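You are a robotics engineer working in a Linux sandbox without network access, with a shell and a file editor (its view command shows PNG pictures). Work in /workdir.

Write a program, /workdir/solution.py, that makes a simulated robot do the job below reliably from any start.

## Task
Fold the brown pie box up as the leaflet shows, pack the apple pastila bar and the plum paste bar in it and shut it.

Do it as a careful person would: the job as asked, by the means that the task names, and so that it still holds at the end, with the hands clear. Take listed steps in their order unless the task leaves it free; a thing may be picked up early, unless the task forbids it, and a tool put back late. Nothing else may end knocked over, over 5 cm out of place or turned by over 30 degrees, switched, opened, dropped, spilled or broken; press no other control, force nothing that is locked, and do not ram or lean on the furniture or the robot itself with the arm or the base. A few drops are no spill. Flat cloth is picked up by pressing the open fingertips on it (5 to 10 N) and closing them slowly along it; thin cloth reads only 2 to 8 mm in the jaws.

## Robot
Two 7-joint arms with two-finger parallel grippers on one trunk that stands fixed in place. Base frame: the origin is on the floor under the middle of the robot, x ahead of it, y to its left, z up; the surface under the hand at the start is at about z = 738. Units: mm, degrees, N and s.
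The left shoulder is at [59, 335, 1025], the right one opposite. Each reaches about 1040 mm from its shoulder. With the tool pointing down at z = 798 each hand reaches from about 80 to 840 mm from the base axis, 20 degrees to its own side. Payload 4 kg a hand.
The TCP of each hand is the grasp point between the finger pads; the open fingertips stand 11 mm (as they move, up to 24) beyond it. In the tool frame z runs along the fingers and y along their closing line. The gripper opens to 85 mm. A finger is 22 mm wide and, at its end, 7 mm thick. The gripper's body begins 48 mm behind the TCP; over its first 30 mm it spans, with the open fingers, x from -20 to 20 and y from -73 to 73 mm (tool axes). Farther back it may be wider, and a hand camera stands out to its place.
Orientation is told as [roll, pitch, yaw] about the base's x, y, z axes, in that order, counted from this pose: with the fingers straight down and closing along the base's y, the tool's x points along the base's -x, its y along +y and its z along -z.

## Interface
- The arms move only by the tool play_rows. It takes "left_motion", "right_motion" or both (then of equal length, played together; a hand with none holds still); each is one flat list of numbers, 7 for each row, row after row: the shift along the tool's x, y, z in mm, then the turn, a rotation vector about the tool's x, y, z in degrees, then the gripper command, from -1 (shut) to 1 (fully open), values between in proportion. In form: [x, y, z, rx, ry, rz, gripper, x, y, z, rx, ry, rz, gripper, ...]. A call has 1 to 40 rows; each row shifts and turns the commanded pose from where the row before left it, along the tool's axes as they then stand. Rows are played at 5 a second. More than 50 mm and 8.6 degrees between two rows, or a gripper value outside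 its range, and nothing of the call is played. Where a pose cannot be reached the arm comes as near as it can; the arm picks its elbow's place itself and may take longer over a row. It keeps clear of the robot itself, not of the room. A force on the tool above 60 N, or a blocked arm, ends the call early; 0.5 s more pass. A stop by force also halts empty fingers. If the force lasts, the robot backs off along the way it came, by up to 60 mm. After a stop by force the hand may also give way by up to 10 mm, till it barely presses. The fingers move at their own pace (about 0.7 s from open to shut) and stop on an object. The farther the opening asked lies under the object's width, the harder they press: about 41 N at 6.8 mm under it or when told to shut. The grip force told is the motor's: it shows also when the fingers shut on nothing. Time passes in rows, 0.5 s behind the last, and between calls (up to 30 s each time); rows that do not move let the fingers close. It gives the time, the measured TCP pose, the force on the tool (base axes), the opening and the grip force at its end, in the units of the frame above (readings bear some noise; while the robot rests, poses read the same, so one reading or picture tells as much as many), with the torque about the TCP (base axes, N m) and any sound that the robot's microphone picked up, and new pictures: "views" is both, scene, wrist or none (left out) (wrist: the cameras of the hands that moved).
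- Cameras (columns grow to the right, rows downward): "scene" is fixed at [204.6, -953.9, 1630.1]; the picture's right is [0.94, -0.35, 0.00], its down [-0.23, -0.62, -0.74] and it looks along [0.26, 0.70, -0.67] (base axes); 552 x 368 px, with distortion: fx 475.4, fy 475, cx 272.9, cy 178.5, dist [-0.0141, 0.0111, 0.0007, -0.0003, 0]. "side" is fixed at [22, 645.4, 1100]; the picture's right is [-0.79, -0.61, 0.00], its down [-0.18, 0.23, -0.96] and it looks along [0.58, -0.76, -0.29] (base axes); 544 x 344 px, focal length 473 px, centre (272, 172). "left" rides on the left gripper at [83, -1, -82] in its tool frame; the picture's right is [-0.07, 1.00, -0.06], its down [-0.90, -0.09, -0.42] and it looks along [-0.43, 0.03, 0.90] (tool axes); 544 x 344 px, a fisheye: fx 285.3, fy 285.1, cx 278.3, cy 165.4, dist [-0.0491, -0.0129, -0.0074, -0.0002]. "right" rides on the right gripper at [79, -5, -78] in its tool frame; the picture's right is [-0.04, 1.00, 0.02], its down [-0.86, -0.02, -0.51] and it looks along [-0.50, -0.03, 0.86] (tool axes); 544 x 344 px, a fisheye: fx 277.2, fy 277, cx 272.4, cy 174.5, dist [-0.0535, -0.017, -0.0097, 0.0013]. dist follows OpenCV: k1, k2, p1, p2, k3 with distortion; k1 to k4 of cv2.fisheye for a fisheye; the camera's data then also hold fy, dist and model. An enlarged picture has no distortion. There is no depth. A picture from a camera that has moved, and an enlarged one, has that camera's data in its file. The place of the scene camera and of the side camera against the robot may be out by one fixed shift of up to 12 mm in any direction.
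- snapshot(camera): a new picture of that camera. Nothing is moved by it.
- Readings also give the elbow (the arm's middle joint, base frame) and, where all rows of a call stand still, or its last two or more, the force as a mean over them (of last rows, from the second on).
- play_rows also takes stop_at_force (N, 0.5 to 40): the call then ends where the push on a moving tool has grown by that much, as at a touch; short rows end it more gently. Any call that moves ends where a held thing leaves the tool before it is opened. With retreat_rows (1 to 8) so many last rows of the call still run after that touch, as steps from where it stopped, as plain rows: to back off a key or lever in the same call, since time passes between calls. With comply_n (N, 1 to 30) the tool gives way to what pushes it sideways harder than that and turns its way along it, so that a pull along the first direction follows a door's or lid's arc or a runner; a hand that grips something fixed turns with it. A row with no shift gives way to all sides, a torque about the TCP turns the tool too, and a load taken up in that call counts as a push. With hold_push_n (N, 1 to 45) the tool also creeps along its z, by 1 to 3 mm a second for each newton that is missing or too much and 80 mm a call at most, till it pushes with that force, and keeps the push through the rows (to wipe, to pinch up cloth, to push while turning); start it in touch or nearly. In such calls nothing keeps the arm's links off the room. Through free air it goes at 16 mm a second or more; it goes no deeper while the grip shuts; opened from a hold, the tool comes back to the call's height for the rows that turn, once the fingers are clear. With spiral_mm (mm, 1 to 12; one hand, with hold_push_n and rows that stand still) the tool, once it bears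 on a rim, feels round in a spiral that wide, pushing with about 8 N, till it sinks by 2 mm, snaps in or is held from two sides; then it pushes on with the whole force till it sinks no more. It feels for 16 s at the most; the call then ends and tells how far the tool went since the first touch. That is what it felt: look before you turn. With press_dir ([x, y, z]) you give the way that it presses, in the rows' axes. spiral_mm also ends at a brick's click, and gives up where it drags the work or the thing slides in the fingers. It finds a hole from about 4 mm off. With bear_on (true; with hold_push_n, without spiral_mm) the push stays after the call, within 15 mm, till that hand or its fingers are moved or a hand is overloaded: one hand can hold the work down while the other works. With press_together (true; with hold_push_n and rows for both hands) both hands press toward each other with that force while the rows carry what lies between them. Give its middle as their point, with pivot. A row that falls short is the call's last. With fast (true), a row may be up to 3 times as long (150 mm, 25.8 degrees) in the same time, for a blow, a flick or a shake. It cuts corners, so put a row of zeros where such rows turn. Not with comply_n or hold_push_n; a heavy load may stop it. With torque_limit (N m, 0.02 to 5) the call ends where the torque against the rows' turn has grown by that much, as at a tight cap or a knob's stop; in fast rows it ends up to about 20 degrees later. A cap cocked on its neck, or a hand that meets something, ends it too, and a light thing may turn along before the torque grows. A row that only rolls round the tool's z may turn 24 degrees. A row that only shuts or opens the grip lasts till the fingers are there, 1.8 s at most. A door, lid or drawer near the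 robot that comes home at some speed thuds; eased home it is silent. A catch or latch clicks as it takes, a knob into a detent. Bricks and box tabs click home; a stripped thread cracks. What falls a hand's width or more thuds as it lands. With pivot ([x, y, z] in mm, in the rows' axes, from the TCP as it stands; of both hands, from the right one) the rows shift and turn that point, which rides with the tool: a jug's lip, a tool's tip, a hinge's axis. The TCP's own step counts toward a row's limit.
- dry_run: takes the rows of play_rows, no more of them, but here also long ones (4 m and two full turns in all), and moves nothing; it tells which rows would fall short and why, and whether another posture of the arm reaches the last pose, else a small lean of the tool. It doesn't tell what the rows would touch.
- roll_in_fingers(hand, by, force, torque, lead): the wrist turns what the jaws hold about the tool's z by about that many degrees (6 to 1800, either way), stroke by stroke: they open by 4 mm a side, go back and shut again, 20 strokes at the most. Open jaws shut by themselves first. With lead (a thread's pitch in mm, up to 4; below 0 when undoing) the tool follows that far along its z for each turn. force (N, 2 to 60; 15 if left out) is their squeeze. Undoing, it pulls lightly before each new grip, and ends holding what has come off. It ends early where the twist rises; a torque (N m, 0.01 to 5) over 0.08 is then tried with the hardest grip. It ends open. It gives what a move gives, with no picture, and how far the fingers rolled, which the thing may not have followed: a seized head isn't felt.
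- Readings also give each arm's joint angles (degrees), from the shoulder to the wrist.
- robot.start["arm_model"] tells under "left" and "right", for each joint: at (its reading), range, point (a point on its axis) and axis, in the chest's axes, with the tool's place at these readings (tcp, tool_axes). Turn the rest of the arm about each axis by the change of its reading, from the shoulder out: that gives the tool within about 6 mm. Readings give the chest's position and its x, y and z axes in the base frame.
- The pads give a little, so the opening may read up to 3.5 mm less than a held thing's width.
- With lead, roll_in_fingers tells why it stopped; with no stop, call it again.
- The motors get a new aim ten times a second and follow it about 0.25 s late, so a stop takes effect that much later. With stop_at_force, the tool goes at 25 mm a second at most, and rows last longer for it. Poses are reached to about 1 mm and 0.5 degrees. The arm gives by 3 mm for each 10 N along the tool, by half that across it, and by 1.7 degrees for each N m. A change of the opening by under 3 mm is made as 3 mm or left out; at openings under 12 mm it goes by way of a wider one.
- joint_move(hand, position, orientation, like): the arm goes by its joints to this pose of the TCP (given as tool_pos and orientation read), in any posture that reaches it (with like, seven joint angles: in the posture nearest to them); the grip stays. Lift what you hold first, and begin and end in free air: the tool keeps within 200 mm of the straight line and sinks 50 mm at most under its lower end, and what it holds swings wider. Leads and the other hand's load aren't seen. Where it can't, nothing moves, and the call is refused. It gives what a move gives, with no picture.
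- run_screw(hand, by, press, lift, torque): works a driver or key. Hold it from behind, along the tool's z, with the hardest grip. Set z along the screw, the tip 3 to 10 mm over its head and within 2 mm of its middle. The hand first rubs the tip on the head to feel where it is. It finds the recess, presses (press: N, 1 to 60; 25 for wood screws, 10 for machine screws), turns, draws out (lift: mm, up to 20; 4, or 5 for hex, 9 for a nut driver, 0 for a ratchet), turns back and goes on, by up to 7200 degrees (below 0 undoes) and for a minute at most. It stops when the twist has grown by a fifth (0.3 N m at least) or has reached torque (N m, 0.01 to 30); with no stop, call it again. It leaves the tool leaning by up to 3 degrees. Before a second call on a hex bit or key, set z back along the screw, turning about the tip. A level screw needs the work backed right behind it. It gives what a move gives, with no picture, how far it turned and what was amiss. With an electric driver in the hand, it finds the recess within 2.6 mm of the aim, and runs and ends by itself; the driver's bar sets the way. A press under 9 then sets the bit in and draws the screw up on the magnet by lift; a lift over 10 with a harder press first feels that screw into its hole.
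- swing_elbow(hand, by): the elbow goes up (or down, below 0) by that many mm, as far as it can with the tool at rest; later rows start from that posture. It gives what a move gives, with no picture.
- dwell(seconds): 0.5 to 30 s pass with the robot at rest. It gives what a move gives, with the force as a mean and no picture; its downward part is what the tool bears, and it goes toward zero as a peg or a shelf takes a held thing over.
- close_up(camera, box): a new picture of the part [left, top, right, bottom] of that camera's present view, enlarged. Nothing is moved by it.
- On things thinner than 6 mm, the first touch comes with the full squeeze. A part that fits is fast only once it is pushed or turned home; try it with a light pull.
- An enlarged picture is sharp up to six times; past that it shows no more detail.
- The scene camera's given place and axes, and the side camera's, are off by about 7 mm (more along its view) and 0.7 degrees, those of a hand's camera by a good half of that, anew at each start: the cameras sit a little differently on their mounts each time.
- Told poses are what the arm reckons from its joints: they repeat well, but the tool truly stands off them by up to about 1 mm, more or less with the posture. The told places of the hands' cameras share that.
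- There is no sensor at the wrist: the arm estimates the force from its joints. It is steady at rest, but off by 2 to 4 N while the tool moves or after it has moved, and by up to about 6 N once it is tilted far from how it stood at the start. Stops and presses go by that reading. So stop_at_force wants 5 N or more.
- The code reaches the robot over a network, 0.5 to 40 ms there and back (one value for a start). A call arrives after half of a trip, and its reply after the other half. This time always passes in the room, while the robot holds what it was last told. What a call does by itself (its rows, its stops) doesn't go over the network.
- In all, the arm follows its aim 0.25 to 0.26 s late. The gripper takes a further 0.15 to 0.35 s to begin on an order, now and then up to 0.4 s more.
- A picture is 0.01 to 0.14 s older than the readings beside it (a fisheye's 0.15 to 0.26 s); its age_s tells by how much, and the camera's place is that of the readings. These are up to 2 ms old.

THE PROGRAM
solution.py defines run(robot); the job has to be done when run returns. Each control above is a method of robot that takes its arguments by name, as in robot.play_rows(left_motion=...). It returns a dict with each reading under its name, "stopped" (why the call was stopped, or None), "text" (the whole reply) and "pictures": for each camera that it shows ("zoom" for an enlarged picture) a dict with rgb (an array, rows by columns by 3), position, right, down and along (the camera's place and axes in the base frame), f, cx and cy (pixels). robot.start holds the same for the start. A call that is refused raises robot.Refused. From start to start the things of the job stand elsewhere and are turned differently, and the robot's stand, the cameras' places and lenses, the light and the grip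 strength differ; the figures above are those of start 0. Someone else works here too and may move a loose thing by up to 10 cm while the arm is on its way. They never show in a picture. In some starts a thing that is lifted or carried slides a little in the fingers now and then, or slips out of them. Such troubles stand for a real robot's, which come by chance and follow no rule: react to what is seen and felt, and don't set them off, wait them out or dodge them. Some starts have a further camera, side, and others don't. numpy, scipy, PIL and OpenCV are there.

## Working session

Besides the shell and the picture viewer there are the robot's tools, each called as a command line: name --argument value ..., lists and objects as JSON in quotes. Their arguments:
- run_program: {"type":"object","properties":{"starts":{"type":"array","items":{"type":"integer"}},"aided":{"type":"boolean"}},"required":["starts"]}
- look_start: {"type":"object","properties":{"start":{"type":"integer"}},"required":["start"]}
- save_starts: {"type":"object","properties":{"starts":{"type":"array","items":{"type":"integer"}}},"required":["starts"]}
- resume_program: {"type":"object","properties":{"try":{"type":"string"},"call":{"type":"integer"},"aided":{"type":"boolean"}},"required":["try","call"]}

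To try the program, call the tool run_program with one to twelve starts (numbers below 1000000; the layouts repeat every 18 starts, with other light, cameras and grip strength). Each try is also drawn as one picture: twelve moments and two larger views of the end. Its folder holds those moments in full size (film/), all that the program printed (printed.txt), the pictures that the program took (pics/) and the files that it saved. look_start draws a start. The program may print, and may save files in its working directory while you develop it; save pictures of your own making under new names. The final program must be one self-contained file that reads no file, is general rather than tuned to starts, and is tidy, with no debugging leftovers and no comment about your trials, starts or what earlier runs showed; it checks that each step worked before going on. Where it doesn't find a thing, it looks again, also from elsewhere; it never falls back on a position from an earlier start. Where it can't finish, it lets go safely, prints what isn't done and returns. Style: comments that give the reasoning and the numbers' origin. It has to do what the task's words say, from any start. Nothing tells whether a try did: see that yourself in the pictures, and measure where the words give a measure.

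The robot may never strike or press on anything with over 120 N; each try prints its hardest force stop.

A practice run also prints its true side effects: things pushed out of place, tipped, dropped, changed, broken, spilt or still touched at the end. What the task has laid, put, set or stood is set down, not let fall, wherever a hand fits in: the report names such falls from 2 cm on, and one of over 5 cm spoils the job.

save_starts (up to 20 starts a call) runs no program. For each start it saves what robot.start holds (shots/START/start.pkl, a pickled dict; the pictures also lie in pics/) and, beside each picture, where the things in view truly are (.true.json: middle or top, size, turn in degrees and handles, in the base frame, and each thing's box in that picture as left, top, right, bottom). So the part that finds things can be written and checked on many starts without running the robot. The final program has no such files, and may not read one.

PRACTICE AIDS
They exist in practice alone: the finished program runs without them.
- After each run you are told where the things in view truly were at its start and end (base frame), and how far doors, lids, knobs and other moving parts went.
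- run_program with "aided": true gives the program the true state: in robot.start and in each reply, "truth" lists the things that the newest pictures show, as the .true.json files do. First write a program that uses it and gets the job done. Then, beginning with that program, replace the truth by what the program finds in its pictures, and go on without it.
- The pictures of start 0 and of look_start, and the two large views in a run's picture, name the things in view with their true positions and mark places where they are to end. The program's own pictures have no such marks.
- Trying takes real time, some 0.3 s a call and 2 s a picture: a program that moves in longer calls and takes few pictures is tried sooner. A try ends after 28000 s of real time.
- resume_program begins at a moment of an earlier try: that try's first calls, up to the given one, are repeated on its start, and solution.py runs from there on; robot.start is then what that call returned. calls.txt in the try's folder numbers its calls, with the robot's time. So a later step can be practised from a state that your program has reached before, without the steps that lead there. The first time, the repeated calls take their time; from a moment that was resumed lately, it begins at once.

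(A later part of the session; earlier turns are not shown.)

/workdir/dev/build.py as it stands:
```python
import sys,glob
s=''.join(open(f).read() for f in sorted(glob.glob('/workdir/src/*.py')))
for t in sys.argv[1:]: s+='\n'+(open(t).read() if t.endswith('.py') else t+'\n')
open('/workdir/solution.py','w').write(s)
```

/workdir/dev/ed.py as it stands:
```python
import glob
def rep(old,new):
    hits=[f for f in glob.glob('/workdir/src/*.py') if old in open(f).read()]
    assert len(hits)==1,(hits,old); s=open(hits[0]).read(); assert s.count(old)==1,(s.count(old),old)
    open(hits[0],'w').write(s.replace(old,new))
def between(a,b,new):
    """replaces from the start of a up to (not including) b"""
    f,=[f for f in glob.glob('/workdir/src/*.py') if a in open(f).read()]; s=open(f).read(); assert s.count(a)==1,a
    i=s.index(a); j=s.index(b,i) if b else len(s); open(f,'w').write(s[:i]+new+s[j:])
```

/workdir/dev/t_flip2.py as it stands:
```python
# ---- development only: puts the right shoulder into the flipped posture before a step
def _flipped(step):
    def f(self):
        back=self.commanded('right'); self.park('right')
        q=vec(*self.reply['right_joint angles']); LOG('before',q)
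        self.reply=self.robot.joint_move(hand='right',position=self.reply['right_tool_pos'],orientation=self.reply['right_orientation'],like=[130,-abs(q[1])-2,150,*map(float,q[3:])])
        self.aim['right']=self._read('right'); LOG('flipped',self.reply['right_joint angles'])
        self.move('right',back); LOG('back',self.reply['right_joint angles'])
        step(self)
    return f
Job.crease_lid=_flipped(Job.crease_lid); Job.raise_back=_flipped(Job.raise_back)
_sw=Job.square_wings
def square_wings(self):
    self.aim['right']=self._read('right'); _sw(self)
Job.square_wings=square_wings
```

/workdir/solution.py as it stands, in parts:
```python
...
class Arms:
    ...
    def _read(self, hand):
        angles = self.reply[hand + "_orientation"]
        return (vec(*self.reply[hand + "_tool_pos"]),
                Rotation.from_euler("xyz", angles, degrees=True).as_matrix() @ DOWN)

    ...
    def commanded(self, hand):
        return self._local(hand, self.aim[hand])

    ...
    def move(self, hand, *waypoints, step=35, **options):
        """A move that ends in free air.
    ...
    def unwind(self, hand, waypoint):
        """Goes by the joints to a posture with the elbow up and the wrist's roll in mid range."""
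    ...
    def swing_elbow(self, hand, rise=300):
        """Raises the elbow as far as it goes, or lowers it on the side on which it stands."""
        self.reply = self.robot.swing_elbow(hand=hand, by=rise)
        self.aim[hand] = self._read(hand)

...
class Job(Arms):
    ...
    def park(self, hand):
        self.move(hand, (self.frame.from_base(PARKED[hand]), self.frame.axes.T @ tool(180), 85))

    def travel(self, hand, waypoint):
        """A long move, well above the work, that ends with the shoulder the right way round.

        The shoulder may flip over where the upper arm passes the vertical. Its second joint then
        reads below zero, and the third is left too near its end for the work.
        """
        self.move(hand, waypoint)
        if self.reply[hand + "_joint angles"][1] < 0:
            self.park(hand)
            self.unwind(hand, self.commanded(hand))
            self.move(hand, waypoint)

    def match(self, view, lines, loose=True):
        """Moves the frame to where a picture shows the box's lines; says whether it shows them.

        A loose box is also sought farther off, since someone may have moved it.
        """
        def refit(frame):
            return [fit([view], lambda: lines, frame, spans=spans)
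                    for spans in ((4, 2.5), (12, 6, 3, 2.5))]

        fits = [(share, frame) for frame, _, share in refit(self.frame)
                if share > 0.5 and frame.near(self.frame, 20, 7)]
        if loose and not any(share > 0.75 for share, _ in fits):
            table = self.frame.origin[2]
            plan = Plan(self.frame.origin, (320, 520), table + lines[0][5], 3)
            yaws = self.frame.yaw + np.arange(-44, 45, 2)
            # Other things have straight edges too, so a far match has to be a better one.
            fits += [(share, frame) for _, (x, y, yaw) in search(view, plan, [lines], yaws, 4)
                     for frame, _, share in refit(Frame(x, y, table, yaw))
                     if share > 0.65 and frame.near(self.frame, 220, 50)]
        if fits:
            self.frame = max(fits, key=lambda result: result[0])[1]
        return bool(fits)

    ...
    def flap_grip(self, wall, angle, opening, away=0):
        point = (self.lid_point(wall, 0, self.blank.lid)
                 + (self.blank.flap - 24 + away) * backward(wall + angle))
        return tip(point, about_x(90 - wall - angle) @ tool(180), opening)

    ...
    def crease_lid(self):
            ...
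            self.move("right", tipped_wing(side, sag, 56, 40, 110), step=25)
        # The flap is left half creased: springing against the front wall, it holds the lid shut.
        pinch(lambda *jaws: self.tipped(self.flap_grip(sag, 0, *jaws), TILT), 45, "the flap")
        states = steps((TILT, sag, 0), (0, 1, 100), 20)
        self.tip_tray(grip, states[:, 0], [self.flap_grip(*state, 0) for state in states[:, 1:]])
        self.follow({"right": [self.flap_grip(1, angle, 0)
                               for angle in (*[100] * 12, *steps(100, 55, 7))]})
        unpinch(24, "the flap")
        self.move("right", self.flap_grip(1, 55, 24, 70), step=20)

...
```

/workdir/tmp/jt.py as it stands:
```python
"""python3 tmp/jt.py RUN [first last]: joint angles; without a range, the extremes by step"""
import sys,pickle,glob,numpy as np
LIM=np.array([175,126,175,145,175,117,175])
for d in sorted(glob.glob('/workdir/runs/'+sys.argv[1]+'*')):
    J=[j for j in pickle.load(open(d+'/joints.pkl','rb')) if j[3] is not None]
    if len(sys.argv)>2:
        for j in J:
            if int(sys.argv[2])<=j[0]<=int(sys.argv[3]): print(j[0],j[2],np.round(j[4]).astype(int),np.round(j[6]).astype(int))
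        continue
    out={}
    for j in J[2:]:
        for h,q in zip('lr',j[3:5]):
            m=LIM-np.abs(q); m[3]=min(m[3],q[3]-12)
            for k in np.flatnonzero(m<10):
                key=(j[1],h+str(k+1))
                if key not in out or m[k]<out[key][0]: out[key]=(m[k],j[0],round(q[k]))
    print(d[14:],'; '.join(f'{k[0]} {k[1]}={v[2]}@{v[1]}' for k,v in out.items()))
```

resume_program --try "111_start913326" --call 161 --aided true

```text
start 913326: the program ran to its end; ended at 850 s after 104 calls; force stops 0; side effects: none; picture: runs/113_start913326/film.png
truly, at the start (base frame, mm): brown pie box middle [443.0, -267.0, 739.0], turned 167.0 degrees; apple pastila bar middle [410.0, 18.0, 756.0], turned -79.0 degrees; brown pie box inside top [443.0, -269.0, 740.0], turned 167.0 degrees; plum paste bar middle [493.0, 55.0, 756.0], turned -77.0 degrees; brown pie box left back ear middle [521.0, -396.0, 739.0], turned to 0.0 degrees (shut 90.0, open 0.0); sweets board middle [450.0, 27.0, 743.0], turned 3.0 degrees; pie box leaflet middle [701.0, -343.0, 870.0], turned -105.0 degrees; brown pie box back wall middle [419.0, -375.0, 739.0], turned to -0.0 degrees (shut 90.0, open 0.0); brown pie box left side middle [545.0, -289.0, 739.0], turned to -0.0 degrees (shut 90.0, open 0.0); brown pie box left lid wing middle [486.0, -502.0, 739.0], turned to 0.0 degrees (shut 90.0, open 0.0); brown pie box lid middle [396.0, -478.0, 739.0], turned to 0.0 degrees (shut 90.0, open 0.0); brown pie box inner wall middle [481.0, -99.0, 739.0], turned to -0.0 degrees (shut 90.0, open 0.0); brown pie box right back ear middle [318.0, -351.0, 739.0], turned to 0.0 degrees (shut 90.0, open 0.0); brown pie box right lid wing middle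 [305.0, -461.0, 739.0], turned to 0.0 degrees (shut 90.0, open 0.0); brown pie box wall top middle [474.0, -129.0, 739.0], turned to -0.0 degrees (shut 90.0, open 0.0); brown pie box right side middle [342.0, -244.0, 739.0], turned to -0.0 degrees (shut 90.0, open 0.0)
truly, at the end (base frame, mm): brown pie box middle [508.0, -216.0, 739.0], turned 156.0 degrees; apple pastila bar middle [525.0, -178.0, 751.0], turned -24.0 degrees; plum paste bar middle [500.0, -233.0, 751.0], turned -23.0 degrees; brown pie box back wall middle [474.0, -293.0, 766.0], turned to 87.7 degrees (shut 90.0, open 0.0); brown pie box left back ear middle [519.0, -308.0, 766.0], turned to 89.5 degrees (shut 90.0, open 0.0); brown pie box right back ear middle [432.0, -270.0, 766.0], turned to 89.5 degrees (shut 90.0, open 0.0); brown pie box lid middle [505.0, -222.0, 792.0], turned to 93.0 degrees (shut 90.0, open 0.0); pie box leaflet middle [701.0, -343.0, 870.0], turned -105.0 degrees; brown pie box left lid wing middle [570.0, -247.0, 771.0], turned to 95.0 degrees (shut 90.0, open 0.0); brown pie box left side middle [578.0, -246.0, 766.0], turned to 89.7 degrees (shut 90.0, open 0.0); brown pie box right lid wing middle [441.0, -191.0, 771.0], turned to 95.2 degrees (shut 90.0, open 0.0); brown pie box right side middle [437.0, -185.0, 766.0], turned to 89.7 degrees (shut 90.0, open 0.0); orange t-shirt middle [441.0, -793.0, 769.0], its own corners (two of the hem, then the upper outer ends) [[438.0, -872.0, 739.0], [436.0, -799.0, 739.0], [543.0, -753.0, 738.0], [359.0, -840.0, 738.0]], the middle of its top edge [471.0, -712.0, 742.0], 21% lying open; brown pie box wall top middle [540.0, -142.0, 793.0], turned to 90.3 degrees (shut 90.0, open 0.0); brown pie box lid flap middle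 [537.0, -149.0, 768.0], turned to 86.8 degrees (shut 90.0, open 0.0); brown pie box inner wall middle [538.0, -145.0, 766.0], turned to 88.9 degrees (shut 90.0, open 0.0)
truly, parts that move: brown pie box left back ear turns from 90 (shut) to 0 (open) degrees: 0 at the start, 0 to 90 on the way, 89.5 at the end; brown pie box back wall turns from 90 (shut) to 0 (open) degrees: -0 at the start, -0 to 90.5 on the way, 87.7 at the end; brown pie box left side turns from 90 (shut) to 0 (open) degrees: -0 at the start, -0 to 89.7 on the way, 89.7 at the end; brown pie box left lid wing turns from 90 (shut) to 0 (open) degrees: 0 at the start, 0 to 172 on the way, 95 at the end; brown pie box lid turns from 90 (shut) to 0 (open) degrees: 0 at the start, -2.2 to 93 on the way, 93 at the end; brown pie box inner wall turns from 90 (shut) to 0 (open) degrees: -0 at the start, -0 to 88.9 on the way, 88.9 at the end; brown pie box right back ear turns from 90 (shut) to 0 (open) degrees: 0 at the start, 0 to 90 on the way, 89.5 at the end; brown pie box right lid wing turns from 90 (shut) to 0 (open) degrees: 0 at the start, 0 to 172 on the way, 95.2 at the end
gap -1.3; ns90 fs90 nfe90 ffe90 nbe87 fbe87 fw90 wt92 iw89 nw96 fwg95 flap54; bw40 lid7; bw88 lid93 flap87; DONE
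```

```bash
cd /workdir && cp tmp/final_106.py solution.py; grep -E "^==|before|flipped|^back|travel|park|unwind" runs/113_start913326/log.txt | cut -c1-170; python3 tmp/jt.py 113 159 192
```

```text
== square_wings
160 travel+6 | r p[102 -217 117] e[1 -1 1] F[-0 -1 0] g26.9/0 | fwg=56
161 park+1 | r p[37 -267 283] e[0 0 1] F[0 0 -3] g84.7/0 | fbe=87 bw=3
162 unwind+8 |
163 travel+10 | r p[100 -215 117] e[-1 1 0] F[-2 1 -1] g25.5/0 |
173 travel+6 | r p[-101 -216 117] e[-0 0 0] F[1 1 -1] g26.2/0 |
== raise_back
182 park+1 | r p[36 -268 282] e[-1 -1 0] F[-0 1 -3] g84.7/0 |
before [-50.5  17.  -37.   93.1  10.4  73.2  11.5]
flipped [123.3, -15.9, 139.3, 95.1, 10.8, 72.9, 13.8]
back [126.1, -3.4, 136.5, 135.4, 14.1, 25.2, -24.8]
185 travel+6 | r p[-40 -352 130] e[-0 -1 0] F[0 1 -0] g0.0/31 |
186 park+1 | r p[36 -265 283] e[-1 2 0] F[-1 -0 -1] g84.7/0 |
187 unwind+8 |
188 travel+10 | r p[-41 -350 130] e[-1 1 -1] F[-1 0 -0] g0.0/28 |
== pack_apple_bar
== pack_plum_bar
== shut
258 park+1 | r p[36 -272 283] e[-0 0 1] F[0 2 0] g85.0/0 |
262 park+1 | l p[-310 516 281] e[-0 1 -1] F[-1 0 3] g84.7/0 |
159 swing_elbow+2 [114 -39 173 107 -26  59  56] [ 182 -565 1352]
160 travel+6 [158 -32 176  97   2  52 -97] [ 272 -395 1383]
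161 park+1 [113 -20 123  95  17  74   6] [ 128 -450 1423]
162 unwind+8 [-41  15 -24  93   7  73  15] [ 137 -405 1432]
163 travel+10 [-16  32   0  97   0  52 -98] [ 272 -396 1382]
164 swing_elbow+2 [ -48   43  -53   95   38   61 -131] [ 246 -546 1335]
165 square_wing+22 [ -44   49  -46  102   46   50 -137] [ 281 -557 1302]
166 square_wing+26 [   2   33   17  138   12  -15 -117] [ 291 -326 1377]
167 square_wing+27 [   2   34   17  141   12  -18 -116] [ 295 -326 1374]
168 square_wing+28 [ -20   37   -7  118   11   24 -110] [ 297 -421 1361]
169 square_wing+30 [ -21   38   -8  107    9   36 -106] [ 298 -429 1357]
170 square_wing+32 [ -23   29  -11  102    7   49 -104] [ 246 -417 1392]
171 swing_elbow+2 [ -23   29  -11  102    7   49 -104] [ 246 -417 1392]
172 swing_elbow+2 [ -23   29  -11  102    7   49 -104] [ 246 -417 1392]
173 travel+6 [ -21   12  -12  132    4   37 -107] [ 135 -365 1437]
174 square_wing+22 [ -17   26   -8  136   12   17 -115] [ 236 -390 1402]
175 square_wing+26 [ -24   44  -13  103    5   59 -104] [ 323 -454 1329]
176 square_wing+27 [ -25   46  -13  101    6   59 -105] [ 330 -461 1320]
177 square_wing+28 [ -19   35   -7  124   12   22 -112] [ 286 -415 1369]
178 square_wing+30 [ -17   27   -7  133   10   20 -112] [ 242 -393 1399]
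179 square_wing+32 [ -23   15  -13  127    5   39 -108] [ 155 -376 1432]
180 swing_elbow+2 [ -23   15  -13  127    5   39 -108] [ 155 -376 1432]
181 look_down+2 [-30   5 -25 133  17  26 -32] [  85 -351 1444]
182 park+1 [-50  17 -37  93  10  73  12] [ 131 -426 1428]
183 f+3 [123 -16 139  95  11  73  14] [ 135 -414 1431]
184 f+5 [126  -3 136 135  14  25 -25] [  85 -337 1445]
185 travel+6 [ 77 -35 136 119 -14  49  48] [  24 -565 1372]
186 park+1 [120 -17 134  95  13  73  11] [ 133 -425 1429]
187 unwind+8 [-41  15 -25  93   7  73  15] [ 137 -404 1432]
188 travel+10 [-84  30 -22 117 -28  54  60] [  75 -541 1388]
189 raise_back+5 [-95  74 -46  89 -15  80 130] [  17 -730 1149]
190 raise_back+6 [-95  74 -46  89 -15  80 130] [  17 -730 1149]
191 raise_back+7 [-88  74 -51 109 -20  54 132] [  66 -732 1148]
192 raise_back+8 [-84  68 -47 111 -16  44 130] [  96 -717 1187]
```

```bash
cd /workdir && PYTHONPATH=dev python3 - <<'E'
from ed import *
between('    def travel(self, hand, waypoint):','    def match(self','''    def travel(self, hand, waypoint, step=35):
        """A move that ends above the work, with the shoulder the right way round.

        The shoulder may flip over where the upper arm passes the vertical. Its second joint then
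        reads below zero, and the third is left too near its end for the work.
        """
        self.move(hand, waypoint, step=step)
        if self.reply[hand + "_joint angles"][1] < 0:
            self.park(hand)
            self.unwind(hand, self.commanded(hand))
            self.swing_elbow(hand)
            self.move(hand, waypoint)

''')
rep('''self.move("right", self.flap_grip(1, 55, 24, 70), step=20)''','''self.travel("right", self.flap_grip(1, 55, 24, 70), step=20)''')
E
cat > dev/t_flip3.py <<'E'
_sw3=Job.square_wings
def square_wings(self):
    self.aim['right']=self._read('right')
    if self.reply['right_joint angles'][1]>0: _flipped(lambda s:None)(self)
    self.travel("right", self.flap_grip(1, 55, 24, 70), step=20); _sw3(self)
Job.square_wings=square_wings
E
python3 dev/build.py dev/t_log.py dev/t_flip2.py dev/t_flip3.py "UNTIL='raise_back'" && python3 -c "import ast;ast.parse(open('solution.py').read())"; diff <(cat tmp/src_106/*.py) <(cat src/*.py)
```

```text
780a781,793
>     def travel(self, hand, waypoint, step=35):
>         """A move that ends above the work, with the shoulder the right way round.
> 
>         The shoulder may flip over where the upper arm passes the vertical. Its second joint then
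>         reads below zero, and the third is left too near its end for the work.
>         """
>         self.move(hand, waypoint, step=step)
>         if self.reply[hand + "_joint angles"][1] < 0:
>             self.park(hand)
>             self.unwind(hand, self.commanded(hand))
>             self.swing_elbow(hand)
>             self.move(hand, waypoint)
> 
1194c1207
<         self.move("right", tip((-110, blank.back_end - 35, 260), tool(180, 0, -62), 85))
---
>         self.travel("right", tip((-110, blank.back_end - 35, 260), tool(180, 0, -62), 85))
1215c1228
<         self.move("right", self.flap_grip(1, 55, 24, 70), step=20)
---
>         self.travel("right", self.flap_grip(1, 55, 24, 70), step=20)
1232c1245
<         self.move("right", outer_finger(out + 26, 115))
---
>         self.travel("right", outer_finger(out + 26, 115))
1274,1275c1287,1288
<         self.move("right", tip((-40, blank.back_end - 10, 130), tool(180, -10, -35), 0),
<                   (position - (0.54 * blank.lid + blank.flap + 8) * axes[:, 2], axes, 0))
---
>         self.travel("right", tip((-40, blank.back_end - 10, 130), tool(180, -10, -35), 0))
>         self.move("right", (position - (0.54 * blank.lid + blank.flap + 8) * axes[:, 2], axes, 0))
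```

run_program --starts '[24,134]' --aided true

```text
start 24: the program ran to its end; ended at 701 s after 215 calls; force stops 0; side effects: none; picture: runs/114_start24/film.png
truly, at the start (base frame, mm): brown pie box middle [443.0, -267.0, 739.0], turned 167.0 degrees; apple pastila bar middle [410.0, 18.0, 756.0], turned -79.0 degrees; brown pie box inside top [443.0, -269.0, 740.0], turned 167.0 degrees; plum paste bar middle [493.0, 55.0, 756.0], turned -77.0 degrees; sweets board middle [450.0, 27.0, 743.0], turned 3.0 degrees; brown pie box left back ear middle [521.0, -396.0, 739.0], turned to 0.0 degrees (shut 90.0, open 0.0); brown pie box back wall middle [419.0, -375.0, 739.0], turned to -0.0 degrees (shut 90.0, open 0.0); pie box leaflet middle [701.0, -343.0, 870.0], turned -105.0 degrees; brown pie box left side middle [545.0, -289.0, 739.0], turned to -0.0 degrees (shut 90.0, open 0.0); brown pie box left lid wing middle [486.0, -502.0, 739.0], turned to 0.0 degrees (shut 90.0, open 0.0); brown pie box lid middle [396.0, -478.0, 739.0], turned to 0.0 degrees (shut 90.0, open 0.0); brown pie box inner wall middle [481.0, -99.0, 739.0], turned to -0.0 degrees (shut 90.0, open 0.0); brown pie box wall top middle [474.0, -129.0, 739.0], turned to -0.0 degrees (shut 90.0, open 0.0); brown pie box right back ear middle [318.0, -351.0, 739.0], turned to 0.0 degrees (shut 90.0, open 0.0); brown pie box right lid wing middle [305.0, -461.0, 739.0], turned to 0.0 degrees (shut 90.0, open 0.0); brown pie box right front ear middle [366.0, -137.0, 739.0], turned to -0.0 degrees (shut 90.0, open 0.0)
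truly, at the end (base frame, mm): brown pie box middle [481.0, -232.0, 739.0], turned 165.0 degrees; apple pastila bar middle [410.0, 18.0, 756.0], turned -79.0 degrees; brown pie box inside top [480.0, -233.0, 740.0], turned 165.0 degrees; plum paste bar middle [493.0, 55.0, 756.0], turned -77.0 degrees; brown pie box wall top middle [502.0, -154.0, 793.0], turned to 88.1 degrees (shut 90.0, open 0.0); brown pie box right front ear middle [457.0, -141.0, 766.0], turned to 89.6 degrees (shut 90.0, open 0.0); brown pie box inner wall middle [501.0, -158.0, 766.0], turned to 91.1 degrees (shut 90.0, open 0.0); brown pie box front wall middle [503.0, -151.0, 766.0], turned to 89.5 degrees (shut 90.0, open 0.0); brown pie box lid flap middle [420.0, -452.0, 910.0], turned to 53.5 degrees (shut 90.0, open 0.0); brown pie box right side middle [407.0, -211.0, 766.0], turned to 89.6 degrees (shut 90.0, open 0.0); brown pie box left front ear middle [548.0, -167.0, 766.0], turned to 89.6 degrees (shut 90.0, open 0.0); brown pie box lid middle [433.0, -404.0, 831.0], turned to 6.9 degrees (shut 90.0, open 0.0); brown pie box left side middle [555.0, -252.0, 766.0], turned to 89.5 degrees (shut 90.0, open 0.0); brown pie box right back ear middle [413.0, -297.0, 766.0], turned to 87.4 degrees (shut 90.0, open 0.0); brown pie box left lid wing middle [504.0, -411.0, 847.0], turned to 95.2 degrees (shut 90.0, open 0.0); brown pie box right lid wing middle [369.0, -373.0, 847.0], turned to 95.3 degrees (shut 90.0, open 0.0)
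truly, parts that move: brown pie box left back ear turns from 90 (shut) to 0 (open) degrees: 0 at the start, -78.8 to 149.9 on the way, 87.1 at the end; brown pie box back wall turns from 90 (shut) to 0 (open) degrees: -0 at the start, -2.3 to 90.5 on the way, 40 at the end; brown pie box left side turns from 90 (shut) to 0 (open) degrees: -0 at the start, -0 to 161.3 on the way, 89.5 at the end; brown pie box left lid wing turns from 90 (shut) to 0 (open) degrees: 0 at the start, 0 to 172 on the way, 95.2 at the end; brown pie box lid turns from 90 (shut) to 0 (open) degrees: 0 at the start, -1.7 to 20 on the way, 6.9 at the end; brown pie box inner wall turns from 90 (shut) to 0 (open) degrees: -0 at the start, -0 to 127.8 on the way, 91.1 at the end; brown pie box wall top turns from 90 (shut) to 0 (open) degrees: -0 at the start, -0.2 to 92.9 on the way, 88.1 at the end; brown pie box right back ear turns from 90 (shut) to 0 (open) degrees: 0 at the start, -78.9 to 150.5 on the way, 87.4 at the end
WLH[154 168 55]; @[449 -279 -25]; ns87 fs87 nfe-39 ffe-38 nbe-39 fbe-38; nfe87 ffe87 nbe87 fbe87; fw32 iw35; fw90 wt56 iw122; wt92 iw89; @[481 -232 -16]; bw84 nw56 fwg56 flap54; bw1 nw95 fwg95; wt88 bw40 lid7; DONE

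start 134: the program ran to its end; ended at 682 s after 209 calls; force stops 0; side effects: none; picture: runs/114_start134/film.png
truly, at the start (base frame, mm): brown pie box middle [518.0, -302.0, 733.0], turned 167.0 degrees; apple pastila bar middle [575.0, 62.0, 751.0], turned 170.0 degrees; brown pie box inside top [517.0, -304.0, 734.0], turned 167.0 degrees; plum paste bar middle [577.0, -4.0, 751.0], turned -4.0 degrees; brown pie box back wall middle [495.0, -399.0, 733.0], turned to -0.0 degrees (shut 90.0, open 0.0); sweets board middle [580.0, 48.0, 738.0], turned -100.0 degrees; brown pie box left back ear middle [599.0, -422.0, 733.0], turned to 0.0 degrees (shut 90.0, open 0.0); brown pie box left side middle [621.0, -326.0, 733.0], turned to -0.0 degrees (shut 90.0, open 0.0); brown pie box right back ear middle [392.0, -375.0, 733.0], turned to 0.0 degrees (shut 90.0, open 0.0); brown pie box right side middle [414.0, -278.0, 733.0], turned to -0.0 degrees (shut 90.0, open 0.0); brown pie box lid middle [474.0, -491.0, 733.0], turned to 0.0 degrees (shut 90.0, open 0.0); brown pie box front wall middle [540.0, -206.0, 733.0], turned to -0.0 degrees (shut 90.0, open 0.0); brown pie box left lid wing middle [566.0, -515.0, 733.0], turned to 0.0 degrees (shut 90.0, open 0.0); brown pie box right lid wing middle [381.0, -472.0, 733.0], turned to 0.0 degrees (shut 90.0, open 0.0); brown pie box left front ear middle [644.0, -229.0, 733.0], turned to -0.0 degrees (shut 90.0, open 0.0); brown pie box wall top middle [547.0, -177.0, 733.0], turned to -0.0 degrees (shut 90.0, open 0.0)
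truly, at the end (base frame, mm): brown pie box middle [512.0, -209.0, 733.0], turned 167.0 degrees; apple pastila bar middle [575.0, 62.0, 751.0], turned 170.0 degrees; brown pie box inside top [511.0, -210.0, 734.0], turned 167.0 degrees; plum paste bar middle [577.0, -4.0, 751.0], turned -4.0 degrees; brown pie box wall top middle [528.0, -141.0, 785.0], turned to 88.6 degrees (shut 90.0, open 0.0); brown pie box right front ear middle [480.0, -129.0, 759.0], turned to 89.6 degrees (shut 90.0, open 0.0); brown pie box inner wall middle [527.0, -144.0, 759.0], turned to 90.6 degrees (shut 90.0, open 0.0); brown pie box front wall middle [529.0, -137.0, 759.0], turned to 89.5 degrees (shut 90.0, open 0.0); brown pie box right side middle [434.0, -190.0, 759.0], turned to 89.7 degrees (shut 90.0, open 0.0); brown pie box lid flap middle [467.0, -396.0, 894.0], turned to 53.9 degrees (shut 90.0, open 0.0); brown pie box left front ear middle [576.0, -152.0, 759.0], turned to 89.6 degrees (shut 90.0, open 0.0); brown pie box right back ear middle [446.0, -266.0, 759.0], turned to 86.8 degrees (shut 90.0, open 0.0); brown pie box lid middle [476.0, -359.0, 821.0], turned to 7.5 degrees (shut 90.0, open 0.0); brown pie box left side middle [590.0, -227.0, 759.0], turned to 89.7 degrees (shut 90.0, open 0.0); brown pie box left back ear middle [545.0, -289.0, 759.0], turned to 87.2 degrees (shut 90.0, open 0.0); brown pie box left lid wing middle [550.0, -363.0, 836.0], turned to 95.1 degrees (shut 90.0, open 0.0)
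truly, parts that move: brown pie box back wall turns from 90 (shut) to 0 (open) degrees: -0 at the start, -1.6 to 90.5 on the way, 42.8 at the end; brown pie box left back ear turns from 90 (shut) to 0 (open) degrees: 0 at the start, -78.2 to 150.1 on the way, 87.2 at the end; brown pie box left side turns from 90 (shut) to 0 (open) degrees: -0 at the start, -0 to 161 on the way, 89.7 at the end; brown pie box right back ear turns from 90 (shut) to 0 (open) degrees: 0 at the start, -78.9 to 149.5 on the way, 86.8 at the end; brown pie box right side turns from 90 (shut) to 0 (open) degrees: -0 at the start, -0 to 161.6 on the way, 89.7 at the end; brown pie box lid turns from 90 (shut) to 0 (open) degrees: 0 at the start, -2.6 to 20.3 on the way, 7.5 at the end; brown pie box front wall turns from 90 (shut) to 0 (open) degrees: -0 at the start, -0.6 to 90.6 on the way, 89.5 at the end; brown pie box left lid wing turns from 90 (shut) to 0 (open) degrees: 0 at the start, 0 to 172 on the way, 95.1 at the end
WLH[159 146 53]; @[507 -270 -12]; ns88 fs87 nfe-40 ffe-38 nbe-40 fbe-38; nfe87 ffe87 nbe87 fbe87; fw30 iw35; fw90 wt58 iw121; wt92 iw88; @[513 -208 -13]; bw33 nw56 fwg56 flap54; bw2 nw95 fwg95; wt89 bw43 lid8; DONE
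```

```bash
cd /workdir && cp tmp/final_106.py solution.py; for s in 24 134; do echo "## $s"; grep -E "before|flipped|^back|unwind" runs/114_start$s/log.txt | cut -c1-120; done; python3 tmp/jt.py 114; awk '/== crease_lid/,/== raise_back/' runs/114_start24/log.txt | cut -c1-210
```

```text
## 24
1 unwind+8 |
2 unwind+8 |
before [-28.5  14.   -7.7  93.5   1.8  72.6  20.5]
flipped [125.3, -15.5, 142.2, 95.0, 9.9, 72.7, 15.0]
back [128.8, -2.0, 135.3, 131.6, 8.6, 29.6, -16.3]
145 unwind+8 |
before [-42.3  15.5 -26.   93.1   6.9  72.9  15. ]
flipped [123.9, -16.0, 139.9, 94.8, 10.6, 73.2, 13.7]
back [100.2, -48.8, 145.5, 95.0, -2.4, 62.6, 37.0]
176 unwind+8 |
before [-30.8  14.2 -10.6  93.5   2.5  72.7  19.6]
flipped [125.3, -15.8, 142.2, 94.8, 9.8, 73.0, 14.8]
back [118.2, -4.4, 136.8, 134.8, 4.6, 23.7, 0.1]
204 unwind+8 |
## 134
1 unwind+8 |
2 unwind+8 |
before [-15.2  13.4   9.2  94.1  -2.3  72.5  24.9]
flipped [126.6, -15.4, 144.1, 94.8, 9.1, 72.9, 16.0]
back [147.9, -9.0, 144.2, 126.7, 21.5, 30.5, -33.9]
139 unwind+8 |
before [-36.1  15.1 -17.9  92.6   4.6  73.4  17.4]
flipped [125.2, -16.1, 141.4, 94.4, 10.4, 73.4, 14.4]
back [108.2, -49.7, 143.9, 97.1, -3.5, 57.0, 30.8]
170 unwind+8 |
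before [-24.4  13.5  -2.8  94.    0.6  72.2  21.3]
flipped [124.9, -15.6, 141.4, 95.1, 10.1, 72.7, 14.3]
back [140.7, -10.3, 149.6, 129.3, 14.4, 24.5, -15.3]
198 unwind+8 |
114_start134 
114_start24 place_blank r4=141@25; fold_sides r4=141@35; fold_ears r4=145@71; square_wings r4=140@184
== crease_lid
140 park+1 | r p[17 -253 282] e[-0 -0 0] F[1 -1 -0] g85.3/0 |
before [-28.5  14.   -7.7  93.5   1.8  72.6  20.5]
141 f+3 |
flipped [125.3, -15.5, 142.2, 95.0, 9.9, 72.7, 15.0]
142 f+5 | r p[-39 -153 189] e[-0 0 0] F[0 -0 -1] g85.3/0 |
back [128.8, -2.0, 135.3, 131.6, 8.6, 29.6, -16.3]
143 travel+6 | r p[-110 -378 260] e[0 -0 -0] F[2 -0 -0] g85.3/0 |
144 park+1 | r p[17 -252 282] e[0 1 -0] F[0 1 0] g85.3/0 |
145 unwind+8 |
146 swing_elbow+2 | right hand out of reach, approached as far as the arm can: row 1
147 travel+11 | r p[-111 -378 260] e[-1 -0 0] F[1 1 0] g85.3/0 |
148 crease_lid+21 | l p[-35 95 27] e[-0 -0 -0] F[0 -0 0] g9.7/24 | bw=-2 brown[1 11 40 -0 27]
149 pinch+1 | r p[-99 -317 199] e[1 0 -0] F[1 0 1] g85.3/0 |
150 pinch+2 | r p[-100 -217 154] e[0 0 1] F[2 -0 1] g85.3/0 |
151 pinch+3 | r p[-99 -217 153] e[0 0 -0] F[1 1 0] g2.7/19 |
152 crease_lid+23 | l p[-35 83 29] e[-1 1 -0] F[-1 2 0] g9.7/24 | r p[-100 -234 81] e[-0 -0 -0] F[1 -3 -1] g3.2/19 | lid=8 brown[0 2 3 -0 1]
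153 crease_lid+24 | r p[-99 -91 173] e[1 -1 2] F[1 -2 1] g3.2/19 | nbe=89 wt=91 iw=89 bw=84 lid=5
154 crease_lid+25 | l p[-35 95 27] e[-1 -1 -0] F[1 -2 1] g9.7/24 | r p[-100 -143 232] e[0 -0 1] F[-0 1 -2] g2.7/19 | lid=-1 brown[-0 11 41 -0 28]
155 crease_lid+30 | r p[-88 -124 243] e[-0 -1 1] F[-0 1 -2] g2.7/19 | nw=56
156 unpinch+3 | r p[-88 -125 244] e[0 -1 1] F[-0 -0 0] g40.0/0 |
157 crease_lid+33 | r p[-88 -177 340] e[-0 -2 1] F[1 1 -0] g40.0/0 |
158 pinch+1 | r p[100 -195 328] e[1 -0 -0] F[-0 -1 -0] g85.3/0 |
159 pinch+2 | r p[99 -144 231] e[-1 -0 0] F[1 -0 0] g85.3/0 |
160 pinch+3 | r p[100 -143 231] e[0 -0 0] F[2 -0 -0] g2.7/19 |
161 crease_lid+30 | r p[88 -124 241] e[0 -0 -0] F[-1 1 -0] g2.7/19 | lid=1 fwg=56
162 unpinch+3 | r p[88 -125 243] e[0 -0 0] F[-0 0 0] g40.0/0 |
163 crease_lid+33 | r p[87 -176 339] e[-0 -1 1] F[0 -0 1] g40.0/0 |
164 pinch+1 | r p[1 -195 328] e[1 -0 -0] F[1 1 0] g85.3/0 |
165 pinch+2 | r p[-0 -174 289] e[-0 -0 0] F[1 -1 0] g85.3/0 |
166 pinch+3 | r p[0 -173 288] e[0 0 -0] F[2 1 0] g3.2/19 |
167 crease_lid+37 | l p[-35 80 29] e[-1 -2 0] F[1 -2 -1] g9.7/24 | r p[0 -292 28] e[0 -0 1] F[2 2 0] g3.2/19 | nbe=87 flap=99 brown[-1 -1 2 -0 0]
168 crease_lid+38 | r p[1 -310 24] e[1 -1 0] F[0 0 0] g3.2/19 | lid=-1 flap=56
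169 unpinch+3 | r p[0 -310 25] e[0 -1 1] F[0 0 0] g24.0/0 | flap=54
170 travel+6 | r p[-0 -349 83] e[-0 -1 1] F[2 1 -1] g24.0/0 |
== square_wings
171 park+1 | r p[17 -253 282] e[0 0 0] F[1 -0 0] g84.8/0 | bw=2
before [-42.3  15.5 -26.   93.1   6.9  72.9  15. ]
172 f+3 |
flipped [123.9, -16.0, 139.9, 94.8, 10.6, 73.2, 13.7]
173 f+5 | r p[2 -350 82] e[2 -1 -1] F[0 2 0] g23.5/0 |
back [100.2, -48.8, 145.5, 95.0, -2.4, 62.6, 37.0]
174 travel+6 | r p[0 -348 82] e[0 0 0] F[1 1 0] g23.5/0 |
175 park+1 | r p[17 -253 283] e[0 0 0] F[1 0 0] g85.3/0 |
176 unwind+8 |
177 swing_elbow+2 | right hand out of reach, approached as far as the arm can: row 1
178 travel+11 | r p[-1 -347 81] e[-1 1 -1] F[1 1 -0] g23.5/0 |
179 swing_elbow+2 | right hand out of reach, approached as far as the arm can: row 1
180 travel+6 | r p[102 -217 117] e[-0 0 0] F[-0 0 -0] g26.7/0 |
181 swing_elbow+2 |
182 square_wing+22 | r p[89 -217 32] e[1 -0 4] F[1 2 7] g7.3/24 | bw=0 fwg=65
183 square_wing+26 | r p[50 -218 32] e[1 -2 2] F[4 -2 3] g3.2/19 | fwg=116
184 square_wing+27 | r p[38 -217 27] e[1 -1 2] F[3 -2 2] g20.8/1 | fwg=121
185 square_wing+28 | r p[21 -217 6] e[4 0 6] F[3 0 12] g26.7/2 | fwg=172 brown[-3 -1 2 -1 0]
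186 square_wing+30 | r p[73 -218 34] e[-0 -1 -0] F[-0 -1 0] g25.7/0 | fwg=95 brown[-0 -0 2 -0 0]
187 square_wing+32 | r p[73 -217 117] e[0 -0 1] F[-0 -1 -1] g25.7/0 |
188 swing_elbow+2 | right hand out of reach, approached as far as the arm can: row 1
189 swing_elbow+2 | right hand out of reach, approached as far as the arm can: row 1
190 travel+6 | r p[-102 -217 117] e[-1 0 0] F[1 1 0] g25.7/0 |
191 square_wing+22 | r p[-87 -217 32] e[1 -0 4] F[0 -1 10] g6.8/23 | nw=69
192 square_wing+26 | r p[-50 -218 31] e[-1 -1 1] F[-2 -1 2] g3.2/19 | nw=116 brown[2 1 2 2 0]
193 square_wing+27 | r p[-37 -217 27] e[-0 -0 1] F[-1 0 2] g20.8/2 | nw=120
194 square_wing+28 | r p[-18 -217 7] e[-1 -0 6] F[-3 0 14] g26.7/2 | nw=172
195 square_wing+30 | r p[-72 -217 34] e[0 -0 1] F[-0 1 -1] g25.7/0 | nw=95 brown[1 -0 2 -0 0]
196 square_wing+32 | r p[-72 -217 117] e[1 -0 1] F[-0 1 1] g25.7/0 |
197 swing_elbow+2 | right hand out of reach, approached as far as the arm can: row 1
198 look_down+2 | r p[-36 -209 171] e[-0 -0 0] F[1 1 -1] g85.3/0 |
== raise_back
```

```bash
cd /workdir && python3 tmp/jt.py 114_start24 176 187; python3 tmp/jt.py 114_start134 170 181; echo; python3 tmp/jt.py 114_start24 14 92 | awk '{print}' | cut -c1-90; sed -n 684,723p solution.py
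```

```text
176 unwind+8 [-42  16 -26  93   7  73  15] [ 139 -408 1431]
177 swing_elbow+2 [-42  16 -26  93   7  73  15] [ 138 -408 1431]
178 travel+11 [-71  47 -23  94 -12  64  43] [ 155 -620 1315]
179 swing_elbow+2 [-67  46 -17  94 -16  64  47] [ 171 -608 1321]
180 travel+6 [  6  36  37  95 -25  57 -67] [ 312 -308 1361]
181 swing_elbow+2 [ 19  46  63  95 -44  67 -51] [ 352 -237 1314]
182 square_wing+22 [ 17  52  57 102 -52  57 -45] [ 382 -240 1280]
183 square_wing+26 [  18   41   50  138 -116   35   23] [ 330 -250 1337]
184 square_wing+27 [  18   43   51  140 -118   37   27] [ 337 -246 1331]
185 square_wing+28 [ 15  45  47 118 -53  40 -38] [ 355 -261 1317]
186 square_wing+30 [ 15  47  50 106 -47  50 -47] [ 364 -256 1307]
187 square_wing+32 [ 19  40  58 101 -39  61 -53] [ 322 -247 1343]
170 unwind+8 [-42  15 -26  93   7  73  15] [ 136 -406 1432]
171 swing_elbow+2 [-42  15 -26  93   7  73  15] [ 136 -406 1432]
172 travel+11 [-63  48 -26  95 -12  59  37] [ 196 -608 1310]
173 swing_elbow+2 [-49  44  -4  95 -29  64  51] [ 248 -556 1326]
174 travel+6 [ 15  44  46  88 -34  63 -65] [ 346 -261 1326]
175 swing_elbow+2 [ 23  52  65  88 -48  72 -54] [ 370 -208 1282]
176 square_wing+22 [ 22  58  61  95 -56  63 -48] [ 396 -201 1244]
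177 square_wing+26 [  28   47   54  131 -110   36    8] [ 340 -192 1307]
178 square_wing+27 [  28   48   55  133 -114   38   12] [ 343 -187 1302]
179 square_wing+28 [ 23  52  54 110 -58  49 -40] [ 372 -205 1278]
180 square_wing+30 [ 22  54  56  99 -53  58 -49] [ 383 -212 1268]
181 square_wing+32 [ 24  47  63  95 -45  67 -54] [ 347 -209 1308]

14 feel+5 [ 19  38  15 117 -20  27  -2] [ 309 -249 1354]
15 survey+23 [ 23  29  20 114 -15  40  -7] [ 249 -255 1393]
16 look_down+2 [ 36  -4  26 128  13  40 -30] [  41 -351 1445]
17 slide_blank+10 [-25  32   0 134 -26   1  38] [ 263 -429 1380]
18 slide_blank+10 [-25  32   0 134 -26   1  38] [ 263 -429 1380]
19 slide_blank+13 [-25  33  -3 141 -32  -7  30] [ 263 -431 1379]
20 slide_blank+16 [  3  16  32 137 -22  18  21] [ 180 -330 1428]
21 park+1 [  3  16  32 137 -22  18  21] [ 180 -330 1428]
22 look_down+2 [ 56  -4  41 127  21  44 -54] [  54 -352 1445]
23 slide_blank+10 [-31  32  -6 139 -42  -3  46] [ 248 -449 1382]
24 slide_blank+10 [-31  32  -6 139 -42  -3  46] [ 248 -449 1382]
25 slide_blank+13 [-34  33 -11 141 -43  -9  43] [ 248 -462 1378]
26 slide_blank+16 [  3  16  34 138 -30  19  32] [ 180 -330 1428]
27 park+1 [  3  16  34 138 -30  19  32] [ 181 -330 1428]
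28 look_down+2 [ 60  -4  44 127  22  44 -56] [  52 -358 1445]
29 park+1 [ 12  16  45  95 -12  74  35] [ 179 -311 1428]
30 hold+2 [ 12  16  45  95 -12  74  35] [ 179 -311 1428]
31 hold+3 [ 12  16  45  95 -12  74  35] [ 179 -311 1428]
32 press+3 [ 12  16  45  95 -12  74  35] [ 179 -311 1428]
33 look_down+2 [ 21  -5  28 137  15  31 -28] [  30 -348 1444]
34 lift_edge+16 [  24   30    4  140  -11   10 -124] [ 255 -251 1389]
35 lift_edge+17 [  23   32    3  141  -12    8 -123] [ 267 -249 1382]
36 lift_edge+19 [  20   32    3  139  -11   10 -121] [ 273 -257 1381]
37 lift_edge+24 [  20   30    4  137  -10   15 -120] [ 259 -263 1389]
38 lift_edge+24 [  19   27    4  135   -7   19 -123] [ 244 -272 1399]
39 lift_edge+27 [  24   27    4  141  -10   12 -126] [ 238 -255 1399]
40 fold_side+15 [  31   12   11  135   -4   33 -131] [ 140 -289 1436]
41 look_down+2 [ 23  -5  30 138  15  30 -29] [  31 -349 1444]
42 fold_side+22 [  24   27    6  140  -11   13 -121] [ 238 -256 1399]
43 fold_side+23 [  19   26    7  134   -9   22 -117] [ 233 -276 1404]
44 fold_side+25 [  12   31    6  125   -8   24 -113] [ 273 -289 1385]
45 fold_side+29 [  12   33    6  125   -8   22 -112] [ 288 -289 1376]
46 fold_side+31 [  23   17   10  131   -6   32 -120] [ 178 -287 1426]
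47 look_down+2 [  5  -3  15 136  10  29 -20] [  38 -337 1445]
48 lift_edge+16 [  9  48  20  91 -21  45 -93] [ 373 -287 1302]
49 lift_edge+17 [  8  49  19  91 -21  44 -92] [ 377 -290 1299]
50 lift_edge+19 [  9  48  19  94 -22  41 -92] [ 370 -286 1306]
51 lift_edge+24 [ 10  45  20  96 -21  42 -93] [ 356 -283 1320]
52 lift_edge+24 [ 11  43  21  97 -20  43 -93] [ 344 -281 1332]
53 lift_edge+27 [  9  48  20  89 -21  47 -93] [ 369 -289 1307]
54 fold_side+15 [ 10  41  23  85 -18  58 -95] [ 334 -287 1341]
55 look_down+2 [  4  -3  15 136   9  30 -19] [  41 -337 1445]
56 fold_side+22 [  9  47  20  90 -21  46 -93] [ 366 -290 1311]
57 fold_side+23 [ 12  41  21  99 -20  43 -95] [ 335 -276 1339]
58 fold_side+25 [ 15  38  20 110 -21  35 -96] [ 312 -269 1356]
59 fold_side+29 [ 14  39  18 111 -22  32 -95] [ 321 -269 1349]
60 fold_side+31 [ 13  37  23  96 -18  51 -96] [ 311 -277 1358]
61 look_down+2 [  8  -4  17 137  12  29 -23] [  35 -339 1445]
62 fold_ear+14 [-18  36  -6  98   3  50 103] [ 292 -409 1367]
63 fold_ear+15 [-17  41  -6 102   4  41 102] [ 323 -416 1342]
64 fold_ear+16 [-17  41  -6 102   4  42 102] [ 320 -416 1344]
65 fold_ear+23 [ 24  45  43 106 -40  50 -44] [ 335 -213 1321]
66 fold_ear+23 [ 12  38  27 112 -27  41   8] [ 317 -282 1355]
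67 fold_ear+25 [ 12  38  27 112 -27  41   8] [ 317 -282 1354]
68 fold_ear+26 [ 14  32  30 108 -22  50   4] [ 280 -281 1380]
69 fold_ear+14 [ 50  22  68 143 -43  30 -87] [ 173 -208 1411]
70 fold_ear+15 [   6   26   11  145  -30    7 -107] [ 249 -316 1401]
71 fold_ear+16 [   7   25   12  145  -30    8 -106] [ 240 -314 1405]
72 fold_ear+23 [ -7  30 -20 132  37  20  -9] [ 267 -361 1390]
73 fold_ear+23 [ -4  28  -6 132  16  16 -39] [ 257 -350 1396]
74 fold_ear+25 [ -5  28  -6 132  15  16 -39] [ 257 -352 1396]
75 fold_ear+26 [-11  19 -13 129  12  29 -36] [ 193 -361 1423]
76 press+3 [-11  19 -13 129  12  29 -36] [ 193 -361 1423]
77 release+4 [-11  19 -13 129  12  29 -36] [ 193 -361 1423]
78 look_down+2 [-21  -3 -10 136   7  30 -19] [  38 -328 1445]
79 hold+2 [-20  -3 -10 136   8  30 -19] [  39 -328 1445]
80 hold+3 [-20  -3 -10 136   8  30 -19] [  39 -328 1445]
81 press+3 [-20  -3 -10 136   8  30 -19] [  39 -328 1445]
82 look_down+2 [-20  -4 -10 137   6  29 -17] [  31 -325 1445]
83 fold_ear+14 [  9  32 -34 115  33  40  29] [ 278 -302 1384]
84 fold_ear+15 [ 14  38 -27 117  39  32  24] [ 314 -275 1356]
85 fold_ear+16 [ 13  38 -28 117  39  33  24] [ 309 -277 1360]
86 fold_ear+23 [ 34  32  17 124 -16  23 -88] [ 249 -210 1381]
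87 fold_ear+23 [ 24  34   1 116   6  28 -51] [ 278 -241 1374]
88 fold_ear+25 [ 23  34   0 116   6  28 -51] [ 279 -243 1373]
89 fold_ear+26 [ 23  27   0 113   5  38 -50] [ 237 -260 1400]
90 fold_ear+14 [  27   47   28   80  -25   63 -133] [ 337 -196 1311]
91 fold_ear+15 [  26   51   25   83  -26   55 -132] [ 358 -192 1288]
92 fold_ear+16 [  26   50   25   83  -26   56 -132] [ 356 -194 1291]
        """How far points lie from the other things on the table."""
        return ndimage.map_coordinates(self.distance, np.moveaxis(self.plan.cells(points), -1, 0),
                                       order=1, mode="nearest")

    def best_place(self, frame, spots, wrists, ideal):
        """The frame near `ideal` that leaves room on the table and keeps the wrists in reach.

        A spot is (X, Y, the room it wants around it, the room it wants to the table's edge);
        a wrist is (hand, X, Y, Z).
        """
        shifts = np.mgrid[-200:201:5, -300:301:5, :1].reshape(3, -1).T
        origins = (frame.origin + shifts)[:, None]
        spots = np.array(spots, float)
        places = []
        for yaw in range(-40, 21, 2):
            points = origins + (spots[:, :3] * (1, 1, 0)) @ about_z(yaw).T
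            lack = [spots[:, 2] - self.clearance(points), spots[:, 3] - self.margin(points)]
            for hand, *wrist in wrists:
                # The elbow's range lets the wrist stand 245 to 733 mm from the shoulder.
                span = np.linalg.norm(origins + about_z(yaw) @ wrist - SHOULDER[hand], axis=2)
                lack += [(span - 695) / 2, (span - 720) * 4, (275 - span) / 2, (255 - span) * 4]
            cost = (sum(np.maximum(part.max(1), 0) ** 2 for part in lack)
                    + ((origins[:, 0, :2] - ideal[:2]) ** 2).sum(1) / 20 ** 2
                    + ((yaw - ideal[2]) / 4) ** 2)
            places.append((cost.min(), Frame(*origins[cost.argmin(), 0], yaw)))
        return min(places, key=lambda place: place[0])[1]

    def way(self, start, goal, spots):
        """Frames from start to goal, turning early, evenly or late: whichever has most room."""
        shift, yaw = goal.origin - start.origin, goal.yaw - start.yaw
        parts = steps(0, 1, 2 + int(np.linalg.norm(shift) / 5 + abs(yaw) / 1.5))
        early, evenly, late = (0, 0.6), (0, 1), (0.4, 1)
        ways = [[Frame(*(start.origin + shift * np.interp(k, shifting, (0, 1))),
                       start.yaw + yaw * np.interp(k, turning, (0, 1))) for k in parts]
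                for shifting, turning in ((evenly, evenly), (early, late), (late, early))]
        points = np.array(spots, float)[:, :3] * (1, 1, 0)
        return min(ways, key=lambda way: sum(
            max(0, 15 - self.clearance(frame.to_base(points)).min()) ** 2 for frame in way))
```

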